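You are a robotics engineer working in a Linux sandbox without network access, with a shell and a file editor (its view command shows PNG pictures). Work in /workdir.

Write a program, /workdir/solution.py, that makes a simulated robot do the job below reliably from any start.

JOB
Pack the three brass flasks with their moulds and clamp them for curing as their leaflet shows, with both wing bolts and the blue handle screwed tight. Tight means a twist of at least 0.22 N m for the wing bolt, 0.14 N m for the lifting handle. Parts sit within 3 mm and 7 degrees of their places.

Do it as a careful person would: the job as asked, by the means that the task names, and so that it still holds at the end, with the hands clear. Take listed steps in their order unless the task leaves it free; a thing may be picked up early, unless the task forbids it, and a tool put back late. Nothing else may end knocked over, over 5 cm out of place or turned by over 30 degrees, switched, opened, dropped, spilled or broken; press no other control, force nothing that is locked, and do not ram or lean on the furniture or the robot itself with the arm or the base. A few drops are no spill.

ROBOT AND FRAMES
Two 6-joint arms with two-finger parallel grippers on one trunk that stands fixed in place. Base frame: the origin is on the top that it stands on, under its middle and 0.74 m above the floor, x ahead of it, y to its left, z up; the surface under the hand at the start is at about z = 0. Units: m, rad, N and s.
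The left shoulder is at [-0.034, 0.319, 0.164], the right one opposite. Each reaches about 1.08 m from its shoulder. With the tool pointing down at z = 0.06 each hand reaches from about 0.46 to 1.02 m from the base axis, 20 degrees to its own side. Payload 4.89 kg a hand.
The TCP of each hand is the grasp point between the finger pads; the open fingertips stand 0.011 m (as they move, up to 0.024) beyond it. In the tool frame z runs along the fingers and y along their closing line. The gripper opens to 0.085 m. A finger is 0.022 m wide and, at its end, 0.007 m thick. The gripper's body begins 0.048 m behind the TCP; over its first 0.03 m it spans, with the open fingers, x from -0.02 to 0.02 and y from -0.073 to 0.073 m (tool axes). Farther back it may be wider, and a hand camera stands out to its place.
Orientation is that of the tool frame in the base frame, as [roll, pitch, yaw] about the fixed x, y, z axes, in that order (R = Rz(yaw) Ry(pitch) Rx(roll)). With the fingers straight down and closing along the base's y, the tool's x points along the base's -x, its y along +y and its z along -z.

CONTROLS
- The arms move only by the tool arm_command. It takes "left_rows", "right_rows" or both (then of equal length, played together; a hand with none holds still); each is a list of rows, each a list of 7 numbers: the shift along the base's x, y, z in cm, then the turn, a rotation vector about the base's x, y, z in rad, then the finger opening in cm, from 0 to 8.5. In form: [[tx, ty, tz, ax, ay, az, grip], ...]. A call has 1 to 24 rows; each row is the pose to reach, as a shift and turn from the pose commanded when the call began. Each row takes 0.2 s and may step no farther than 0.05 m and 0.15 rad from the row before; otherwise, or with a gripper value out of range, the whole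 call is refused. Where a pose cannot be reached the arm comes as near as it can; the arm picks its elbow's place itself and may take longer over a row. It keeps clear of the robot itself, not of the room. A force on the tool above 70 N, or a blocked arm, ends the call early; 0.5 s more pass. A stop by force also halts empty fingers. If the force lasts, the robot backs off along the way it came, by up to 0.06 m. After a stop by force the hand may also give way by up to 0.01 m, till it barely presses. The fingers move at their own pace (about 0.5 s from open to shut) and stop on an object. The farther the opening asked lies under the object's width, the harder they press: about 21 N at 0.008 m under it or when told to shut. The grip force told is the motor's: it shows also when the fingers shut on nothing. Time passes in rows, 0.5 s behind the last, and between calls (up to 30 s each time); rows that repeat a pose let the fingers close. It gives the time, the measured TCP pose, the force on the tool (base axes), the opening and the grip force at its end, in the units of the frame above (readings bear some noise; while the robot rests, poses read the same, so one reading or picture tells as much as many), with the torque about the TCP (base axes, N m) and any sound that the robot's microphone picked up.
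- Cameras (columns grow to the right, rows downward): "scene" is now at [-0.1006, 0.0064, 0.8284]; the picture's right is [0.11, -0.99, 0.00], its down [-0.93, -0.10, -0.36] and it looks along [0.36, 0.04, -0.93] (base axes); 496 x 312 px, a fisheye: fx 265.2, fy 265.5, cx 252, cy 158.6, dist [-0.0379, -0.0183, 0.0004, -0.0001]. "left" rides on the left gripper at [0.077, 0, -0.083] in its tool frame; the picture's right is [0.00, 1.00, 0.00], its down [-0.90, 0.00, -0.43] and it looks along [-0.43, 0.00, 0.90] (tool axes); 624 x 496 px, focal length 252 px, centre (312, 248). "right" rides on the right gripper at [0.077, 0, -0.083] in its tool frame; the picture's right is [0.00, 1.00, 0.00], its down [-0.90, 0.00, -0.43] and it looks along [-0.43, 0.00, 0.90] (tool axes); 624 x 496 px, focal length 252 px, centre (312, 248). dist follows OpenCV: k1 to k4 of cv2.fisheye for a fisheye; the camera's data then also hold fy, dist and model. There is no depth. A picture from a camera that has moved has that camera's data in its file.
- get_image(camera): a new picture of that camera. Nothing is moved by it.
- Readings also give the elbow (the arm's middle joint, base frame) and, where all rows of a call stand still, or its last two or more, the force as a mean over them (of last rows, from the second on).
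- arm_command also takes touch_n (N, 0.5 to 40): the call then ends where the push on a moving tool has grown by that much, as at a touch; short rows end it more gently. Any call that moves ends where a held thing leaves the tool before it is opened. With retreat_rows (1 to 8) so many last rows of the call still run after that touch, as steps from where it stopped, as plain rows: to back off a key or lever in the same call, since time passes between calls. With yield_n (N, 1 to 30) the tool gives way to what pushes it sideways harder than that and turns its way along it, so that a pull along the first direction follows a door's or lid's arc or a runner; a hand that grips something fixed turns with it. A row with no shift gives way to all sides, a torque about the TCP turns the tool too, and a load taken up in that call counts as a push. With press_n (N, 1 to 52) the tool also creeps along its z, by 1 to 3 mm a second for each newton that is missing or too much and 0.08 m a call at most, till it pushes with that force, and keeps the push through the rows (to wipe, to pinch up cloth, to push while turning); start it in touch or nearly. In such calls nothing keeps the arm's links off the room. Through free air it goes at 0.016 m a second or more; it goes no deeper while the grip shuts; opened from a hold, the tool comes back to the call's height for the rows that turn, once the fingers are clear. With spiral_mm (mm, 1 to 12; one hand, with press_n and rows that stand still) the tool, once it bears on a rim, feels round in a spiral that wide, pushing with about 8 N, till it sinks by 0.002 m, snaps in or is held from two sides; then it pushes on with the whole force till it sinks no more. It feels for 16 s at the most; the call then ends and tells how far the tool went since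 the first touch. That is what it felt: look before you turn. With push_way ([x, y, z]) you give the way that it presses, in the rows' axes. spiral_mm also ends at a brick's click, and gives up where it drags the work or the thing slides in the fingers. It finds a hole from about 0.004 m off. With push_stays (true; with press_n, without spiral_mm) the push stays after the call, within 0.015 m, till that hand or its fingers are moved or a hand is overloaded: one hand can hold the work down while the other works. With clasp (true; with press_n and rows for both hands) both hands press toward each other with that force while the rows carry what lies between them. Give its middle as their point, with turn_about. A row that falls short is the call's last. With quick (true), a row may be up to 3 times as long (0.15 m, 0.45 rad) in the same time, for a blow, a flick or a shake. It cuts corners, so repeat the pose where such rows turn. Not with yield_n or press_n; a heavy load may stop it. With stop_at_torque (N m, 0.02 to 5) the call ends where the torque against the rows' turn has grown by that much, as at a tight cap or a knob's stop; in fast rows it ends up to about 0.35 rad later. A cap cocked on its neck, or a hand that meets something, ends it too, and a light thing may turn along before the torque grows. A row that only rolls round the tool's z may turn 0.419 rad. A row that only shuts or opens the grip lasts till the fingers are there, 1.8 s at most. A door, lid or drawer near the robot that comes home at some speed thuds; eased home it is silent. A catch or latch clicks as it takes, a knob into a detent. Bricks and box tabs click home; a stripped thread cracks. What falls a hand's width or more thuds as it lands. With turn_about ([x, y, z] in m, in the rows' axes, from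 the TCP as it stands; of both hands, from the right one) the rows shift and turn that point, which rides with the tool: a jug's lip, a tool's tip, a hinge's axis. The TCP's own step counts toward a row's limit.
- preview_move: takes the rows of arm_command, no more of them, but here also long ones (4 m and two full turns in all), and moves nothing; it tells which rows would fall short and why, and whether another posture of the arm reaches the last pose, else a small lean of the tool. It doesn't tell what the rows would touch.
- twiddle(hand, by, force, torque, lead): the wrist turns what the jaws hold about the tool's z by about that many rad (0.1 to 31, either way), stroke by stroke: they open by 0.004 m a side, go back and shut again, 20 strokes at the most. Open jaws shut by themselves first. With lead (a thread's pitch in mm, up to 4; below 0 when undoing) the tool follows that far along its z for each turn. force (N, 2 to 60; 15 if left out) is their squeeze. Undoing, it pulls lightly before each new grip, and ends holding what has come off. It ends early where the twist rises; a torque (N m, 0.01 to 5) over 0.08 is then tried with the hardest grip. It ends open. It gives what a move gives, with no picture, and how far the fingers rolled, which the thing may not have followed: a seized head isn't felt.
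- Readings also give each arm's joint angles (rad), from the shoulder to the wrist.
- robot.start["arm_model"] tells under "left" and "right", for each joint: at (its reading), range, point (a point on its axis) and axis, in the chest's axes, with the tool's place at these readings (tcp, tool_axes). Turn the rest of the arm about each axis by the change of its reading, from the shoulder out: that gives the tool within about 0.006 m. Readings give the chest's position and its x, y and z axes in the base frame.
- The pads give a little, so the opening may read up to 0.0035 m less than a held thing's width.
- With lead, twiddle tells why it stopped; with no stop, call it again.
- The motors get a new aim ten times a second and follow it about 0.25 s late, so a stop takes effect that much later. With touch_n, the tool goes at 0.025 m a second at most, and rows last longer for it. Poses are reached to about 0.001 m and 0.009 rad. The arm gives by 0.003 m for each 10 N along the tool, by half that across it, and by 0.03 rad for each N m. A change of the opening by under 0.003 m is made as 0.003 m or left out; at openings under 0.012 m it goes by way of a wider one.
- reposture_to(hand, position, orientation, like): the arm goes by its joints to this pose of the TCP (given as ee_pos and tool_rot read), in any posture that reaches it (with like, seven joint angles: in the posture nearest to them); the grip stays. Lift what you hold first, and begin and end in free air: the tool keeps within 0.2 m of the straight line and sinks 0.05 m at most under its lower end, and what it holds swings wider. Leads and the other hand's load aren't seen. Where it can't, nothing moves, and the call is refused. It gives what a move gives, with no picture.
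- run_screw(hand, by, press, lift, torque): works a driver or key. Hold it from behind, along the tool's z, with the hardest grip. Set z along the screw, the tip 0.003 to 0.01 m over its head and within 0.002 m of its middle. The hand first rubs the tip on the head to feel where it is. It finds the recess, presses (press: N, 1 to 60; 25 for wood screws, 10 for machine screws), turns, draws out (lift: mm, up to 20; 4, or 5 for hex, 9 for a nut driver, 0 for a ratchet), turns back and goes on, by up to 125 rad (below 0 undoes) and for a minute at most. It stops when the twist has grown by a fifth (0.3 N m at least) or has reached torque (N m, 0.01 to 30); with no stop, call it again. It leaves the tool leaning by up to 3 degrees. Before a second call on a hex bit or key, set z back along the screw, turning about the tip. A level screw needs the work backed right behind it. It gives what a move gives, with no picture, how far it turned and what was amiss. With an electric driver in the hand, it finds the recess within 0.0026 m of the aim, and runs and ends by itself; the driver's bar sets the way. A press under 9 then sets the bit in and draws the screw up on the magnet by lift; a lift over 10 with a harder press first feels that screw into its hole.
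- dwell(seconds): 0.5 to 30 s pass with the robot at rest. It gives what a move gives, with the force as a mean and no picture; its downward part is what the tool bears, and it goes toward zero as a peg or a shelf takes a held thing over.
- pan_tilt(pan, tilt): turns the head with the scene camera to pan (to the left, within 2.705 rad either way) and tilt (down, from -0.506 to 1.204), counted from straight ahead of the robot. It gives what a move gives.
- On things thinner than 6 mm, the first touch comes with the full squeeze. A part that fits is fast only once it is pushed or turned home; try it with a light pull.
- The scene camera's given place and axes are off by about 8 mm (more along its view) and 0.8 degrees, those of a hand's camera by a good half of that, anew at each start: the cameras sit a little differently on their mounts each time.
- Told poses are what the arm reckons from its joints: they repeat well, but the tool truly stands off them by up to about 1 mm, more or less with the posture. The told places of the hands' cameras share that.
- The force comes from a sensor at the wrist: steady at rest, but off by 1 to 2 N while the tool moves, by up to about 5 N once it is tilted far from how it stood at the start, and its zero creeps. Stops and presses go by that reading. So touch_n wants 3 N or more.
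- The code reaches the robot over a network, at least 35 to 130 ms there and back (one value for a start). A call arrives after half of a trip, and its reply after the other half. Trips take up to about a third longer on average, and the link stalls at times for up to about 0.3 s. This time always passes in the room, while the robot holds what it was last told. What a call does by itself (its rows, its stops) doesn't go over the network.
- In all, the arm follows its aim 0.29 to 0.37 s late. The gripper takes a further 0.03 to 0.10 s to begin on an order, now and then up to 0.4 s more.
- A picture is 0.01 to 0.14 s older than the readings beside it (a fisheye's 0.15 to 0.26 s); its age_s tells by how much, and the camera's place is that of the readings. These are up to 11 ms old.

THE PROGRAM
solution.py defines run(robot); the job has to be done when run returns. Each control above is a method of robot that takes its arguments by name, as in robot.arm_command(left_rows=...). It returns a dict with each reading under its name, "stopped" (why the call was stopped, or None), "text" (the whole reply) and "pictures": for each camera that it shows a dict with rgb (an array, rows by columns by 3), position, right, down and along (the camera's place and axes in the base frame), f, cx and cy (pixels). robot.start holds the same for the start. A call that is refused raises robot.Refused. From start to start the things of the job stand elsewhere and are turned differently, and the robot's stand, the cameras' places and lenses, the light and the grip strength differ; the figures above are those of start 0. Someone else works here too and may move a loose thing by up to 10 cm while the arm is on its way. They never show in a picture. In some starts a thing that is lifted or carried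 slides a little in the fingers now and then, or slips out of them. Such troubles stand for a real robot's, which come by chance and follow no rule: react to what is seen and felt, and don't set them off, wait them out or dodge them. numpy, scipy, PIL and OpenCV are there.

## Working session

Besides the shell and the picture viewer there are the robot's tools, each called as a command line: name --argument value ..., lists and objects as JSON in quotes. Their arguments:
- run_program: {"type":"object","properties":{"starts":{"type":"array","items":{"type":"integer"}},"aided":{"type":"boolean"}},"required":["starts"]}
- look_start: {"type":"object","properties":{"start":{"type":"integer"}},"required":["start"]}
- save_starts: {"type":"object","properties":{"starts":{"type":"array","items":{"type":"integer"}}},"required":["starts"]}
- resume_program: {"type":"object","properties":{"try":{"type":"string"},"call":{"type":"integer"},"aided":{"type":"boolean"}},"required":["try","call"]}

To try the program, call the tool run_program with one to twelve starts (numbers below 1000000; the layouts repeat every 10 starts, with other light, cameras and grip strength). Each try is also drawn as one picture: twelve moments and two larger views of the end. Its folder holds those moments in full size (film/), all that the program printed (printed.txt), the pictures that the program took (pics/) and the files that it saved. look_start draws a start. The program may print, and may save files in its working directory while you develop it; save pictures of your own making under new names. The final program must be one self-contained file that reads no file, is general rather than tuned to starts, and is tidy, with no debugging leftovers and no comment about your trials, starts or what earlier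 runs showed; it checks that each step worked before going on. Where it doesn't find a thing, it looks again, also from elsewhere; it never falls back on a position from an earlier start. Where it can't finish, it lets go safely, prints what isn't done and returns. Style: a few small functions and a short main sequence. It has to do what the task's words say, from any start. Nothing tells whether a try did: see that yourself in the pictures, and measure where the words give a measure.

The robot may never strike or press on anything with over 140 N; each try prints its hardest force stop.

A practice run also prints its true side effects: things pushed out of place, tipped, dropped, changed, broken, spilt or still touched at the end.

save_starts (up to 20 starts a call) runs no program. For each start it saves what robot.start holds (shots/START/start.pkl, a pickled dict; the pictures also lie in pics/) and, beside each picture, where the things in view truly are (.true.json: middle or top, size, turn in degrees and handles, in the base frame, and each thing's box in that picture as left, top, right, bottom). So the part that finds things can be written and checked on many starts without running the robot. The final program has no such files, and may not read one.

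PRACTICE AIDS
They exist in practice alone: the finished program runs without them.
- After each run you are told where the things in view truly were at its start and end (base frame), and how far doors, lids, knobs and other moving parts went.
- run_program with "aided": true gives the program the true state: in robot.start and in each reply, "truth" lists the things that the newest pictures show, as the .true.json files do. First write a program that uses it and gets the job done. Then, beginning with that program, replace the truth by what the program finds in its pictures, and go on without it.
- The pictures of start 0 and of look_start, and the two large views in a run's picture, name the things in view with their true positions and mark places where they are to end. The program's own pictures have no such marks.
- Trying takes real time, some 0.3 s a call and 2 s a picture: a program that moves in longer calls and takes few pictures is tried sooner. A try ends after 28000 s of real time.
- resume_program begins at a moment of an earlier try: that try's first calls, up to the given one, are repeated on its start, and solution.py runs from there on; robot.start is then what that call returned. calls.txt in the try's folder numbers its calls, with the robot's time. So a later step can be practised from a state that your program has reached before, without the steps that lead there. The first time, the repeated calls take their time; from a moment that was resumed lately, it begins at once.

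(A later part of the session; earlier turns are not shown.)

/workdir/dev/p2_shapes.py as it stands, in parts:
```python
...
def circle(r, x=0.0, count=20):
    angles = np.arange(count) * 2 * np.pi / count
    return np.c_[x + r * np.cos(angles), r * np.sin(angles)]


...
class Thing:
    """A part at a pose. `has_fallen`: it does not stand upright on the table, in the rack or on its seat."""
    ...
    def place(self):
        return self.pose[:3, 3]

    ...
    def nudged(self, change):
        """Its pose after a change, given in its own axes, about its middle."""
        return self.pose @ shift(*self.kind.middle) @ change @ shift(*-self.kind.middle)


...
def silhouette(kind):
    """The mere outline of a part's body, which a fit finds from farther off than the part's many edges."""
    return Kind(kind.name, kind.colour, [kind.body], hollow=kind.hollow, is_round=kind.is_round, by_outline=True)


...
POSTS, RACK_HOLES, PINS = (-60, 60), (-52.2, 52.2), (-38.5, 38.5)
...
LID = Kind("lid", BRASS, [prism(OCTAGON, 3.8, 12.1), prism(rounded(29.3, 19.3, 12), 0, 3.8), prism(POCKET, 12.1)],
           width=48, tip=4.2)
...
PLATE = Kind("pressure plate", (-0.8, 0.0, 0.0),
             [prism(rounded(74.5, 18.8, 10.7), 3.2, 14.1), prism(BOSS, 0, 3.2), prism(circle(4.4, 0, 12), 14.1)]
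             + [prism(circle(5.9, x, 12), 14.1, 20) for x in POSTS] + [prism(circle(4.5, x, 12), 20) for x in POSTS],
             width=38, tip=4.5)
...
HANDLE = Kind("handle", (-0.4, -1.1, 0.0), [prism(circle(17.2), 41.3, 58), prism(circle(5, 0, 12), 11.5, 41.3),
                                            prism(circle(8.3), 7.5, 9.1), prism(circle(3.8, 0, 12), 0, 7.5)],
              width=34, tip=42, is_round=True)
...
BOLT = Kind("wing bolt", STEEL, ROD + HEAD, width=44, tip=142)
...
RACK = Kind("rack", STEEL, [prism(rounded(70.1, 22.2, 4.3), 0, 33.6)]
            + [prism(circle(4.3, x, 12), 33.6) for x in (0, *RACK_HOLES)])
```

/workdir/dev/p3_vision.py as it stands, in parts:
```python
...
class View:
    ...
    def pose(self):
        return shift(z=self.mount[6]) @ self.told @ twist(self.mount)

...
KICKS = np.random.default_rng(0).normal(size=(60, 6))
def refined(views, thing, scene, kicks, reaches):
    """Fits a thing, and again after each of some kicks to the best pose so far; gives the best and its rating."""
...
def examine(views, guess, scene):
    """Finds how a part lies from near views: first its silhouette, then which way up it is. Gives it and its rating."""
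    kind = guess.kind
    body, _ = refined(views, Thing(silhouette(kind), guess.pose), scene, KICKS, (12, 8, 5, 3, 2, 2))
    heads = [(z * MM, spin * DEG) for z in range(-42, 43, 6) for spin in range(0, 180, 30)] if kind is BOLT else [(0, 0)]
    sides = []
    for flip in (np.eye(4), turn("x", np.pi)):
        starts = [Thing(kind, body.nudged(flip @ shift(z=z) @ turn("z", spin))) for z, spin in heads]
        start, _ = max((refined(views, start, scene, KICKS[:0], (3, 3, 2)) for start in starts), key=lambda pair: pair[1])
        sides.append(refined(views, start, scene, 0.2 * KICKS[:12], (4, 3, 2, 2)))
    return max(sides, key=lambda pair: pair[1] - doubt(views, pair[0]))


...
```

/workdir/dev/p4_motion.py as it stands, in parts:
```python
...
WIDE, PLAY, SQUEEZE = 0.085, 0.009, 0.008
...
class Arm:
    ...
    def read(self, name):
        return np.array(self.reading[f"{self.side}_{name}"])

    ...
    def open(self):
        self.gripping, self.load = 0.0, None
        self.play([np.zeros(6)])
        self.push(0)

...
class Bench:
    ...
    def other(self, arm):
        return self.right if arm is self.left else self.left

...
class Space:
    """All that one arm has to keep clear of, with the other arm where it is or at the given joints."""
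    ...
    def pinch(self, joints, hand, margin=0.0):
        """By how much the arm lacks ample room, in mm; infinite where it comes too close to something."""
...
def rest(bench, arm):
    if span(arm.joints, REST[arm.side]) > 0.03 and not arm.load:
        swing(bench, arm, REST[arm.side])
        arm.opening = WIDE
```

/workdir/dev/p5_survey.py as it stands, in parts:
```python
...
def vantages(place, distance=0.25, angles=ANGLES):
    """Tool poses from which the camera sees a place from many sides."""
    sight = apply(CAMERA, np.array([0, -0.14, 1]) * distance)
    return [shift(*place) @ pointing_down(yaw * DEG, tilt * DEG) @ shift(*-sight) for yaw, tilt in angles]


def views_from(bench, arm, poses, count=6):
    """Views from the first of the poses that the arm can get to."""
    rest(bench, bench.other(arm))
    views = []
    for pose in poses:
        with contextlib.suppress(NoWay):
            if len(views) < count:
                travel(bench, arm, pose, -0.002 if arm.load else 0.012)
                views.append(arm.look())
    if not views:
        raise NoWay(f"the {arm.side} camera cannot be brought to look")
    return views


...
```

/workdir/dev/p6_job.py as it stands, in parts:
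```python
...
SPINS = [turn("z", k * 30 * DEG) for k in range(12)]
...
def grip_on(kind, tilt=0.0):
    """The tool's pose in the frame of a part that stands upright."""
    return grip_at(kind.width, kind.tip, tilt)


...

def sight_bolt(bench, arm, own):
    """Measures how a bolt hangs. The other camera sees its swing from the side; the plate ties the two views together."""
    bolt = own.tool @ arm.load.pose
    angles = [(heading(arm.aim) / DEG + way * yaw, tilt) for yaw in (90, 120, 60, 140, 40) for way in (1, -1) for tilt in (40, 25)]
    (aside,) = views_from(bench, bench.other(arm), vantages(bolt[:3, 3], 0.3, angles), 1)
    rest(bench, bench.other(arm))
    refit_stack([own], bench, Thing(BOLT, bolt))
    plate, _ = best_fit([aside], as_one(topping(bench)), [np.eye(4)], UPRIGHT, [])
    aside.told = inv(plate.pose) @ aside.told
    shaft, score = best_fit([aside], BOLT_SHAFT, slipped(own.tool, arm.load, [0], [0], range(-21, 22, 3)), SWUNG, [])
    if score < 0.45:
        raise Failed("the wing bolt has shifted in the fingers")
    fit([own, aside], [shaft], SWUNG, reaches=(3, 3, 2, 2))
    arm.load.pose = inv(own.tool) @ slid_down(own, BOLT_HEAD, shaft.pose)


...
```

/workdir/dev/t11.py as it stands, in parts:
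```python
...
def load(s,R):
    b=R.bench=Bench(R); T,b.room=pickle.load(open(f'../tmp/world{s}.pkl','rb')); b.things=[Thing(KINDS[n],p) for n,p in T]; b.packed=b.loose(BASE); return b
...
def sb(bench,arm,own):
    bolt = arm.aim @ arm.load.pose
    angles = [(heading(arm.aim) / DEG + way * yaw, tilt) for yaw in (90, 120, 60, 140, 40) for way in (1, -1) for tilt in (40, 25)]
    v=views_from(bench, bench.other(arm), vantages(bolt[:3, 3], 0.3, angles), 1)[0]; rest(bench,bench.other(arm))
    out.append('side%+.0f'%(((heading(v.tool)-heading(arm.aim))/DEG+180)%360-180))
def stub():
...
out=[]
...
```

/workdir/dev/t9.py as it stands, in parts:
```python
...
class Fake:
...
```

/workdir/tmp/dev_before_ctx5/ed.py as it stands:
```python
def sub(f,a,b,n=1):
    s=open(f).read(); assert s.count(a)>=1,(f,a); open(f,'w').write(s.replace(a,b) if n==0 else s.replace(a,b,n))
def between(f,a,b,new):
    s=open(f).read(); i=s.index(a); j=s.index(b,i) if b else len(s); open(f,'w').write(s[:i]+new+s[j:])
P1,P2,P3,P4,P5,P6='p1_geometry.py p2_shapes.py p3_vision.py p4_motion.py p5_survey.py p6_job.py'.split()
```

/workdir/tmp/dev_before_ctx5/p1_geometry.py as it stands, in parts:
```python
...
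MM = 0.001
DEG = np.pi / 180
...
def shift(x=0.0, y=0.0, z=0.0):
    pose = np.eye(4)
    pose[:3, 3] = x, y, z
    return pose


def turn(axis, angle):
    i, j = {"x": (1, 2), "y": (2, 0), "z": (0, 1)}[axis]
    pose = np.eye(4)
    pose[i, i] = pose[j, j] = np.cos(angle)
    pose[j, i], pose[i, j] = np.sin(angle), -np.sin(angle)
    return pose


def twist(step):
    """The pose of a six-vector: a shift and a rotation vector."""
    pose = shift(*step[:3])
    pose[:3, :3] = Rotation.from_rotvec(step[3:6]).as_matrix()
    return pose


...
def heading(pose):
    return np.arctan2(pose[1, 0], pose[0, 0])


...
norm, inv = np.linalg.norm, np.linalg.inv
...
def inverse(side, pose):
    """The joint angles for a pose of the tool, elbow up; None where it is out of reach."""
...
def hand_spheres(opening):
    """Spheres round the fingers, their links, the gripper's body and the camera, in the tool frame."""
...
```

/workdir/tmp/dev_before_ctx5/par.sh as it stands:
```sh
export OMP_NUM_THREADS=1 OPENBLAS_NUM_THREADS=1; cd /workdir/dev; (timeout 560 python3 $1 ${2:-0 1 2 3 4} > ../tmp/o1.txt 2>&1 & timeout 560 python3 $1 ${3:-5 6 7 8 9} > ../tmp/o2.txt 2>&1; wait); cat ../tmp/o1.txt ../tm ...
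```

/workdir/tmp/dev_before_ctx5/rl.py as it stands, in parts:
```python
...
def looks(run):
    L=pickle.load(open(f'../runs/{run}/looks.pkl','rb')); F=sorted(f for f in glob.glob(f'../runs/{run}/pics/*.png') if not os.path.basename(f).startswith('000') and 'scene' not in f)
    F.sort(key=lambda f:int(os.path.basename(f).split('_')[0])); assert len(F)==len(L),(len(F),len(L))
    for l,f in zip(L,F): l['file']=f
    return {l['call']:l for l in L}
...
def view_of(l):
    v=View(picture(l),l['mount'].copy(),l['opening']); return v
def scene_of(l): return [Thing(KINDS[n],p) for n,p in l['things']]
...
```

```bash
cd /workdir/dev; cat > t79.py <<'E'
from rl import *
import collections
cnt=collections.Counter(); cases=[]
for s in range(10):
    R=Fake(s); b=load(s,R); base=b.packed[0]
    keep=[base]+[t for t in b.things if t.kind is RACK]
    keep+=[Thing(LID,base.pose@shift(z=z)) for z in (.02,.05,.08,.11,.13)]+[Thing(PLATE,base.pose@shift(z=.14)),Thing(HANDLE,base.pose@shift(z=.148))]
    b.things=keep
    for x in POSTS:
      for spin in SPINS[::6]:
        bolt=shift(z=.14)@base.pose@shift(x*MM,0,.058)@spin; g=shift(z=-.006)@grip_on(BOLT); tool=bolt@g; q=inverse('left',tool)
        if q is None: continue
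        b.left.load=Thing(BOLT,inv(g)); b.left.gripping=.044; sp=Space(b,b.right,q); ok={}
        for d in (.27,.3,.33,.36):
            ang=[(w*y,t) for y in (40,60,75,90,105,120,140) for w in (1,-1) for t in (55,40,25,10)]
            for a,p in zip(ang,vantages(bolt[:3,3],d,[(heading(tool)/DEG+y,t) for y,t in ang])):
                ok[(d,*a)]=sum(sp.pinch(inverse('right',p),hand_spheres(WIDE),m)<np.inf for m in (-.002,.006,.012))
        cur=[v for (d,y,t),v in ok.items() if d==.3 and abs(y) in (90,120,60,140,40) and t in (40,25)]
        print(s,x,'%4.0f'%(heading(tool)/DEG),'now',[sum(v>=n for v in cur) for n in (1,2,3)],'all',[sum(v>=n for v in ok.values()) for n in (1,2,3)],[k for k,v in ok.items() if v==3][:5] if sum(v==3 for v in cur)<2 else '')
E
python3 t79.py
```

```text
0 -60  -95 now [np.int64(6), np.int64(6), np.int64(5)] all [np.int64(52), np.int64(47), np.int64(46)] 
0 -60   85 now [np.int64(6), np.int64(6), np.int64(5)] all [np.int64(53), np.int64(50), np.int64(48)] 
0 60  -95 now [np.int64(3), np.int64(1), np.int64(1)] all [np.int64(20), np.int64(13), np.int64(12)] [(0.27, 75, 55), (0.27, 75, 40), (0.3, 60, 25), (0.3, 75, 40), (0.33, 60, 25)]
0 60   85 now [np.int64(3), np.int64(1), np.int64(1)] all [np.int64(20), np.int64(14), np.int64(12)] [(0.27, -105, 55), (0.27, -105, 40), (0.3, -105, 40), (0.3, -120, 25), (0.33, -90, 25)]
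1 -60  -92 now [np.int64(6), np.int64(6), np.int64(5)] all [np.int64(47), np.int64(43), np.int64(42)] 
1 -60   88 now [np.int64(6), np.int64(6), np.int64(5)] all [np.int64(48), np.int64(45), np.int64(42)] 
1 60  -92 now [np.int64(3), np.int64(1), np.int64(0)] all [np.int64(18), np.int64(13), np.int64(9)] [(0.27, 75, 40), (0.3, 75, 40), (0.33, 60, 25), (0.33, 75, 40), (0.33, 75, 25)]
1 60   88 now [np.int64(3), np.int64(1), np.int64(0)] all [np.int64(18), np.int64(14), np.int64(9)] [(0.27, -105, 40), (0.3, -105, 40), (0.33, -90, 25), (0.33, -105, 40), (0.33, -105, 25)]
2 -60 -107 now [np.int64(8), np.int64(6), np.int64(6)] all [np.int64(59), np.int64(52), np.int64(45)] 
2 -60   73 now [np.int64(8), np.int64(6), np.int64(6)] all [np.int64(60), np.int64(55), np.int64(47)] 
2 60 -107 now [np.int64(4), np.int64(3), np.int64(2)] all [np.int64(23), np.int64(18), np.int64(11)] 
2 60   73 now [np.int64(4), np.int64(3), np.int64(2)] all [np.int64(23), np.int64(19), np.int64(11)] 
3 -60  -92 now [np.int64(6), np.int64(6), np.int64(5)] all [np.int64(51), np.int64(43), np.int64(40)] 
3 -60   88 now [np.int64(6), np.int64(6), np.int64(5)] all [np.int64(52), np.int64(44), np.int64(41)] 
3 60  -92 now [np.int64(1), np.int64(1), np.int64(0)] all [np.int64(14), np.int64(11), np.int64(7)] [(0.27, 75, 40), (0.3, 75, 40), (0.33, 60, 25), (0.33, 75, 40), (0.33, 75, 25)]
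3 60   88 now [np.int64(1), np.int64(1), np.int64(0)] all [np.int64(14), np.int64(11), np.int64(7)] [(0.27, -105, 40), (0.3, -105, 40), (0.33, -105, 40), (0.33, -105, 25), (0.33, -120, 25)]
4 -60  -91 now [np.int64(6), np.int64(6), np.int64(5)] all [np.int64(47), np.int64(42), np.int64(40)] 
4 -60   89 now [np.int64(6), np.int64(6), np.int64(5)] all [np.int64(48), np.int64(44), np.int64(40)] 
4 60  -91 now [np.int64(2), np.int64(1), np.int64(0)] all [np.int64(16), np.int64(12), np.int64(8)] [(0.27, 75, 40), (0.3, 75, 40), (0.33, 60, 25), (0.33, 75, 40), (0.33, 75, 25)]
4 60   89 now [np.int64(2), np.int64(1), np.int64(0)] all [np.int64(16), np.int64(12), np.int64(8)] [(0.27, -105, 40), (0.3, -105, 40), (0.33, -105, 40), (0.33, -105, 25), (0.33, -120, 25)]
5 -60  -86 now [np.int64(7), np.int64(6), np.int64(5)] all [np.int64(50), np.int64(43), np.int64(37)] 
5 -60   94 now [np.int64(7), np.int64(6), np.int64(5)] all [np.int64(50), np.int64(44), np.int64(38)] 
5 60  -86 now [np.int64(3), np.int64(1), np.int64(0)] all [np.int64(16), np.int64(12), np.int64(11)] [(0.27, 60, 40), (0.27, 75, 40), (0.27, -140, 55), (0.3, 75, 40), (0.3, -140, 55)]
5 60   94 now [np.int64(3), np.int64(1), np.int64(0)] all [np.int64(16), np.int64(12), np.int64(11)] [(0.27, 40, 55), (0.27, -105, 40), (0.27, -120, 40), (0.3, 40, 55), (0.3, -105, 40)]
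6 -60  -79 now [np.int64(4), np.int64(2), np.int64(2)] all [np.int64(19), np.int64(15), np.int64(13)] 
6 -60  101 now [np.int64(4), np.int64(2), np.int64(2)] all [np.int64(19), np.int64(15), np.int64(13)] 
7 -60  -77 now [np.int64(7), np.int64(6), np.int64(6)] all [np.int64(45), np.int64(41), np.int64(39)] 
7 -60  103 now [np.int64(7), np.int64(6), np.int64(6)] all [np.int64(46), np.int64(43), np.int64(39)] 
7 60  -77 now [np.int64(3), np.int64(2), np.int64(2)] all [np.int64(15), np.int64(11), np.int64(9)] 
7 60  103 now [np.int64(3), np.int64(2), np.int64(2)] all [np.int64(15), np.int64(11), np.int64(9)] 
8 -60  -91 now [np.int64(7), np.int64(6), np.int64(5)] all [np.int64(52), np.int64(44), np.int64(40)] 
8 -60   89 now [np.int64(7), np.int64(6), np.int64(5)] all [np.int64(53), np.int64(47), np.int64(42)] 
8 60  -91 now [np.int64(1), np.int64(1), np.int64(0)] all [np.int64(14), np.int64(11), np.int64(10)] [(0.27, 75, 40), (0.27, -140, 55), (0.3, 75, 40), (0.3, -140, 55), (0.33, 60, 25)]
8 60   89 now [np.int64(1), np.int64(1), np.int64(0)] all [np.int64(14), np.int64(12), np.int64(10)] [(0.27, 40, 55), (0.27, -105, 40), (0.3, 40, 55), (0.3, -105, 40), (0.33, -105, 40)]
9 -60  -99 now [np.int64(7), np.int64(6), np.int64(6)] all [np.int64(53), np.int64(47), np.int64(47)] 
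9 -60   81 now [np.int64(7), np.int64(6), np.int64(6)] all [np.int64(54), np.int64(49), np.int64(48)] 
9 60  -99 now [np.int64(4), np.int64(2), np.int64(2)] all [np.int64(19), np.int64(12), np.int64(9)] 
9 60   81 now [np.int64(4), np.int64(2), np.int64(2)] all [np.int64(19), np.int64(13), np.int64(9)] 
```

```bash
cd /workdir/dev; cat > e40.py <<'E'
from ed import *
between(P6,'def sight_bolt(','    rest(bench, bench.other(arm))','''def side_vantages(arm):
    """Poses from which the other camera sees the foot of a held bolt, as nearly along the closing line as may be."""
    foot, yaw = (arm.aim @ arm.load.pose)[:3, 3], heading(arm.aim) / DEG
    return [vantages(foot, distance, [(yaw + way * angle, tilt)])[0] for angle, way, distance, tilt
            in itertools.product((90, 105, 75, 120, 60, 140, 40), (1, -1), (0.3, 0.27, 0.33, 0.36), (40, 25, 55))]


def sight_bolt(bench, arm, own):
    """Measures how a bolt hangs. The other camera sees its swing from the side; the plate ties the two views together."""
    bolt = own.tool @ arm.load.pose
    (aside,) = views_from(bench, bench.other(arm), side_vantages(arm), 1)
''')
sub(P3,'''        starts = [Thing(kind, body.nudged(flip @ shift(z=z) @ turn("z", spin))) for z, spin in heads]
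''','''        starts = [Thing(kind, body.nudged(flip @ shift(z=z) @ turn("z", spin))) for body in bodies for z, spin in heads]
''')
sub(P3,'''    body, _ = refined(views, Thing(silhouette(kind), guess.pose), scene, KICKS, (12, 8, 5, 3, 2, 2))
''','''    bodies = guess, refined(views, Thing(silhouette(kind), guess.pose), scene, KICKS, (12, 8, 5, 3, 2, 2))[0]
''')
s=open('t11.py').read()
i=s.index('    bolt = arm.aim'); j=s.index("    out.append('side")
s=s[:i]+"    v=views_from(bench, bench.other(arm), side_vantages(arm), 1)[0]; rest(bench,bench.other(arm))\n"+s[j:]
open('t11.py','w').write(s)
E
python3 e40.py; cat > t80.py <<'E'
from rl import *
L=looks('040_start14'); ks=[k for k in L if 715<k<=725]; print(ks)
near=[view_of(L[k]) for k in ks[-4:]]; T=scene_of(L[704]); bolt=T[-1]; scene=T[:-1]; t0=time.time()
seen,sc=examine(near,bolt,scene); print(sc,seen.place,np.arccos(seen.pose[2,2])/DEG,time.time()-t0)
E
python3 t80.py; bash par.sh t11.py | grep -o "^. ok\|^. FAIL.*\|side[-+0-9]*\|Looking.*" | tr '\n' ' '
```

```text
[718, 720, 722, 725]
0.361112449276148 [ 0.2562 -0.1997  0.0124] 4.9019526917953185 21.453466653823853
0 ok side-90 side-90 1 ok side-90 side-90 2 ok side-90 side-90 Looking again: the lid had to be slid out of a cramped place. 3 ok side-90 side-105 4 ok side-90 side-105 5 ok side-90 side-105 Looking again: the upper half had to be slid out of a cramped place. 6 ok side+105 side-60 Looking again: the lid had to be slid out of a cramped place. 7 ok side-90 side-105 8 ok side-90 side-105 9 ok side-90 side-90 
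```

```bash
cd /workdir/dev; cat > t80.py <<'E'
from rl import *
import lib
def ex(views,guess,scene,R,K):
    kind=guess.kind
    bodies = guess, refined(views, Thing(silhouette(kind), guess.pose), scene, KICKS, (12, 8, 5, 3, 2, 2))[0]
    heads = [(z * MM, spin * DEG) for z in range(-42, 43, 6) for spin in range(0, 180, 30)]
    out=[]
    for body in bodies:
        starts = [Thing(kind, body.nudged(shift(z=z) @ turn("z", spin))) for z, spin in heads]
        start, s0 = max((refined(views, start, scene, KICKS[:0], R) for start in starts), key=lambda pair: pair[1])
        t,s=refined(views, start, scene, 0.2 * KICKS[:12], (4, 3, 2, 2)); out.append('%.2f>%.2f z%.0f'%(s0,s,t.place[2]*1000))
    return out
for run,ks,k0 in (('040_start14',(718,720,722,725),704),('040_start14',(847,849,851,854),833),('038_start14',(729,731,733,736),726)):
    L=looks(run); ks=[k for k in L if k<=ks[-1]][-4:]; near=[view_of(L[k]) for k in ks]; T=scene_of(L[k0]); bolt=T[-1]; scene=T[:-1]
    for R in ((3,3,2),(7,4,3,2),(12,8,5,3,2)):
        t0=time.time(); print(run,R,ex(near,bolt,scene,R,0),'%.0f'%(time.time()-t0),flush=True)
E
python3 t80.py
```

```text
040_start14 (3, 3, 2) ['0.33>0.33 z16', '0.34>0.36 z12'] 14
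040_start14 (7, 4, 3, 2) ['0.33>0.46 z63', '0.38>0.41 z9'] 16
040_start14 (12, 8, 5, 3, 2) ['0.36>0.38 z62', '0.32>0.43 z9'] 18
040_start14 (3, 3, 2) ['0.34>0.42 z13', '0.40>0.40 z8'] 14
040_start14 (7, 4, 3, 2) ['0.35>0.36 z62', '0.37>0.41 z7'] 17
040_start14 (12, 8, 5, 3, 2) ['0.38>0.41 z62', '0.37>0.39 z7'] 18
038_start14 (3, 3, 2) ['0.32>0.36 z64', '0.51>0.60 z62'] 14
038_start14 (7, 4, 3, 2) ['0.35>0.38 z59', '0.60>0.60 z62'] 17
038_start14 (12, 8, 5, 3, 2) ['0.40>0.40 z59', '0.60>0.60 z62'] 19
```

```bash
cd /workdir/dev; cat > t80.py <<'E'
from rl import *
import lib
def ex(views,guess,scene,R,K):
    kind=guess.kind
    out=[]
    starts = [Thing(kind, guess.nudged(turn("z", spin*DEG))) for spin in range(0,180,30)]
    start, s0 = max((refined(views, start, scene, KICKS[:0], (7,4,3,2)) for start in starts), key=lambda pair: pair[1])
    t,s=refined(views, start, scene, K * KICKS, R); out.append('%.2f>%.2f z%.0f'%(s0,s,t.place[2]*1000))
    t,s=refined(views, guess, scene, K * KICKS, R); out.append('raw %.2f z%.0f'%(s,t.place[2]*1000))
    return out
for run,ks,k0 in (('040_start14',(718,720,722,725),704),('040_start14',(847,849,851,854),833),('038_start14',(729,731,733,736),726)):
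    L=looks(run); ks=[k for k in L if k<=ks[-1]][-4:]; near=[view_of(L[k]) for k in ks]; T=scene_of(L[k0]); bolt=T[-1]; scene=T[:-1]
    for R,K in (((4,3,2,2),.2),((4,3,2,2),.35),((7,5,4,3,2,2),.2),((7,5,4,3,2,2),.35)):
        t0=time.time(); print(run,R,K,ex(near,bolt,scene,R,K),'%.0f'%(time.time()-t0),flush=True)
E
python3 t80.py
```

```text
040_start14 (4, 3, 2, 2) 0.2 ['0.29>0.32 z52', 'raw 0.48 z63'] 8
040_start14 (4, 3, 2, 2) 0.35 ['0.29>0.40 z63', 'raw 0.54 z62'] 9
040_start14 (7, 5, 4, 3, 2, 2) 0.2 ['0.29>0.32 z56', 'raw 0.33 z52'] 10
040_start14 (7, 5, 4, 3, 2, 2) 0.35 ['0.29>0.39 z62', 'raw 0.34 z64'] 10
040_start14 (4, 3, 2, 2) 0.2 ['0.30>0.36 z63', 'raw 0.32 z54'] 8
040_start14 (4, 3, 2, 2) 0.35 ['0.30>0.37 z62', 'raw 0.31 z58'] 8
040_start14 (7, 5, 4, 3, 2, 2) 0.2 ['0.30>0.65 z62', 'raw 0.64 z62'] 10
040_start14 (7, 5, 4, 3, 2, 2) 0.35 ['0.30>0.62 z62', 'raw 0.32 z58'] 10
038_start14 (4, 3, 2, 2) 0.2 ['0.35>0.56 z62', 'raw 0.44 z62'] 9
038_start14 (4, 3, 2, 2) 0.35 ['0.35>0.41 z63', 'raw 0.33 z52'] 9
038_start14 (7, 5, 4, 3, 2, 2) 0.2 ['0.35>0.60 z62', 'raw 0.34 z52'] 10
038_start14 (7, 5, 4, 3, 2, 2) 0.35 ['0.35>0.60 z62', 'raw 0.58 z62'] 10
```

```bash
cd /workdir/dev; cat > t80.py <<'E'
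from rl import *
import lib
def ex(views,guess,scene,R,n,sp):
    kind=guess.kind
    starts = [Thing(kind, guess.nudged(twist([*(-0.03*np.array([y,-x])),.004,x,y,0]) @ turn("z", spin*DEG))) for x,y in circle(4*DEG,count=n) for spin in range(0,180,sp)]
    rs=sorted((refined(views, start, scene, KICKS[:0], R) for start in starts), key=lambda pair: -pair[1])
    t,s=refined(views, rs[0][0], scene, .2 * KICKS[:12], (4,3,2,2))
    return [round(r[1],2) for r in rs[:5]],'%.2f z%.0f'%(s,t.place[2]*1000)
for run,ks,k0 in (('040_start14',(718,720,722,725),704),('040_start14',(847,849,851,854),833),('038_start14',(729,731,733,736),726)):
    L=looks(run); ks=[k for k in L if k<=ks[-1]][-4:]; near=[view_of(L[k]) for k in ks]; T=scene_of(L[k0]); bolt=T[-1]; scene=T[:-1]
    for R,n,sp in (((3,3,2),8,30),((5,4,3,2),8,30),((5,4,3,2),6,30),((5,4,3,2),8,15)):
        t0=time.time(); print(run,R,n,sp,*ex(near,bolt,scene,R,n,sp),'%.0f'%(time.time()-t0),flush=True)
E
python3 t80.py | sed 's/np.float64//g'
```

```text
040_start14 (3, 3, 2) 8 30 [(0.39), (0.37), (0.37), (0.34), (0.34)] 0.60 z63 3
040_start14 (5, 4, 3, 2) 8 30 [(0.4), (0.4), (0.39), (0.37), (0.36)] 0.61 z62 4
040_start14 (5, 4, 3, 2) 6 30 [(0.4), (0.4), (0.37), (0.37), (0.36)] 0.61 z62 3
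040_start14 (5, 4, 3, 2) 8 15 [(0.61), (0.61), (0.4), (0.4), (0.39)] 0.61 z62 7
040_start14 (3, 3, 2) 8 30 [(0.4), (0.38), (0.36), (0.35), (0.33)] 0.63 z62 3
040_start14 (5, 4, 3, 2) 8 30 [(0.43), (0.4), (0.4), (0.38), (0.38)] 0.63 z62 4
040_start14 (5, 4, 3, 2) 6 30 [(0.43), (0.4), (0.39), (0.37), (0.36)] 0.63 z62 3
040_start14 (5, 4, 3, 2) 8 15 [(0.64), (0.63), (0.43), (0.4), (0.4)] 0.64 z62 7
038_start14 (3, 3, 2) 8 30 [(0.54), (0.38), (0.37), (0.36), (0.33)] 0.60 z62 3
038_start14 (5, 4, 3, 2) 8 30 [(0.59), (0.39), (0.38), (0.38), (0.35)] 0.60 z62 4
038_start14 (5, 4, 3, 2) 6 30 [(0.52), (0.51), (0.34), (0.34), (0.32)] 0.60 z62 3
038_start14 (5, 4, 3, 2) 8 15 [(0.59), (0.4), (0.39), (0.39), (0.38)] 0.60 z62 8
```

```bash
cd /workdir/dev; grep -n "def examine" -A14 p3_vision.py
```

```text
312:def examine(views, guess, scene):
313-    """Finds how a part lies from near views: first its silhouette, then which way up it is. Gives it and its rating."""
314-    kind = guess.kind
315-    bodies = guess, refined(views, Thing(silhouette(kind), guess.pose), scene, KICKS, (12, 8, 5, 3, 2, 2))[0]
316-    heads = [(z * MM, spin * DEG) for z in range(-42, 43, 6) for spin in range(0, 180, 30)] if kind is BOLT else [(0, 0)]
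317-    sides = []
318-    for flip in (np.eye(4), turn("x", np.pi)):
319-        starts = [Thing(kind, body.nudged(flip @ shift(z=z) @ turn("z", spin))) for body in bodies for z, spin in heads]
320-        start, _ = max((refined(views, start, scene, KICKS[:0], (3, 3, 2)) for start in starts), key=lambda pair: pair[1])
321-        sides.append(refined(views, start, scene, 0.2 * KICKS[:12], (4, 3, 2, 2)))
322-    return max(sides, key=lambda pair: pair[1] - doubt(views, pair[0]))
323-
324-
325-def settled(views, seen, heights, scene):
326-    """A part as it was seen to lie, but upright on the table, in the rack or at one of some heights if that fits as well."""
```

```bash
cd /workdir/dev; wc -l p*.py; sed -n 285,345p p3_vision.py; cat ed.py; cat build.sh
```

```text
  157 p1_geometry.py
  142 p2_shapes.py
  364 p3_vision.py
  257 p4_motion.py
  165 p5_survey.py
  660 p6_job.py
   18 probe_body.py
 1763 total


KICKS = np.random.default_rng(0).normal(size=(60, 6))


def refined(views, thing, scene, kicks, reaches):
    """Fits a thing, and again after each of some kicks to the best pose so far; gives the best and its rating."""
    half, best = np.ptp(thing.kind.body, axis=(0, 1)) / 2, -np.inf
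    scale = np.r_[0.003 + 0.12 * half, 0.012 / np.hypot(half[[1, 0, 0]], half[[2, 2, 1]])]
    for kick in [np.zeros(6), *kicks * scale]:
        trial = Thing(thing.kind, thing.nudged(twist(kick)))
        fit(views, [trial], TUMBLED, scene, reaches)
        if (score := rating(views, trial, scene)) > best:
            thing, best = trial, score
    return thing, best


def doubt(views, thing):
    """How much speaks against a part's top being where the pose has it, for parts whose edges do not tell."""
    if thing.kind not in MOULDS:
        return float(thing.pose[2, 2] < {UPPER: 0, SPRING: 0, BOLT: -0.7}.get(thing.kind, -np.inf))
    teeth, colour = apply(thing.pose, np.linspace((-0.006, 0, 0.022), (0.006, 0, 0.022), 5)), thing.kind.colour
    tints = [cv2.remap(view.highlight(colour), view.pixels(teeth)[None], None, cv2.INTER_LINEAR).mean() for view in views
             if unit(view.pose[:3, 3] - thing.place) @ thing.pose[:3, 2] > 0.2 and view.shows(teeth).all()]
    return np.median(tints) / (0.4 * norm(colour[1:])) - 0.55 if tints else 0.0


def examine(views, guess, scene):
    """Finds how a part lies from near views: first its silhouette, then which way up it is. Gives it and its rating."""
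    kind = guess.kind
    bodies = guess, refined(views, Thing(silhouette(kind), guess.pose), scene, KICKS, (12, 8, 5, 3, 2, 2))[0]
    heads = [(z * MM, spin * DEG) for z in range(-42, 43, 6) for spin in range(0, 180, 30)] if kind is BOLT else [(0, 0)]
    sides = []
    for flip in (np.eye(4), turn("x", np.pi)):
        starts = [Thing(kind, body.nudged(flip @ shift(z=z) @ turn("z", spin))) for body in bodies for z, spin in heads]
        start, _ = max((refined(views, start, scene, KICKS[:0], (3, 3, 2)) for start in starts), key=lambda pair: pair[1])
        sides.append(refined(views, start, scene, 0.2 * KICKS[:12], (4, 3, 2, 2)))
    return max(sides, key=lambda pair: pair[1] - doubt(views, pair[0]))


def settled(views, seen, heights, scene):
    """A part as it was seen to lie, but upright on the table, in the rack or at one of some heights if that fits as well."""
    kind, least = seen.kind, support(views, seen, scene) - 0.06
    for z in [IN_RACK[kind][2, 3], *heights, seen.place[2]] if kind in IN_RACK else [0, *heights]:
        upright, leaning = shift(*seen.middle[:2], z) @ turn("z", heading(seen.pose)), shift(z=z - seen.place[2]) @ seen.pose
        thing, score = best_fit(views, kind, [leaning if kind is BOLT else upright], standing(kind), scene)
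        if score > least and seen.pose[2, 2] > 0.98 and abs(z - seen.place[2]) < 0.006:
            return thing
    return Thing(kind, seen.pose, has_fallen=True)


def rack_round(views, handle):
    """The grey rack shows poorly from afar, so it is sought round the blue handle that stands in its middle."""
    poses = [shift(*handle.place[:2]) @ turn("z", -yaw) for yaw in np.arange(0, np.pi, 10 * DEG)]
    return best_fit(views, RACK, poses, UPRIGHT * [0.3, 0.3, 1, 1, 1, 1], [handle])


def steps_across(brightness, frame, gaps, along):
    """How the table's brightness changes along a frame's x, on a grid in that frame."""
    x, y = np.meshgrid(gaps, along, indexing="ij")
    cells = ((apply(frame, np.dstack([x, y, 0 * x]))[..., :2] - TABLE[0, 0]) / CELL).astype("f4")
def sub(f,a,b,n=1):
    s=open(f).read(); assert s.count(a)>=1,(f,a); open(f,'w').write(s.replace(a,b) if n==0 else s.replace(a,b,n))
def between(f,a,b,new):
    s=open(f).read(); i=s.index(a); j=s.index(b,i) if b else len(s); open(f,'w').write(s[:i]+new+s[j:])
P1,P2,P3,P4,P5,P6='p1_geometry.py p2_shapes.py p3_vision.py p4_motion.py p5_survey.py p6_job.py'.split()
cd /workdir/dev; cat p1_geometry.py p2_shapes.py p3_vision.py p4_motion.py p5_survey.py p6_job.py $* > ../solution.py; python3 -m py_compile ../solution.py && wc -l ../solution.py; rm -rf ../__pycache__
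```

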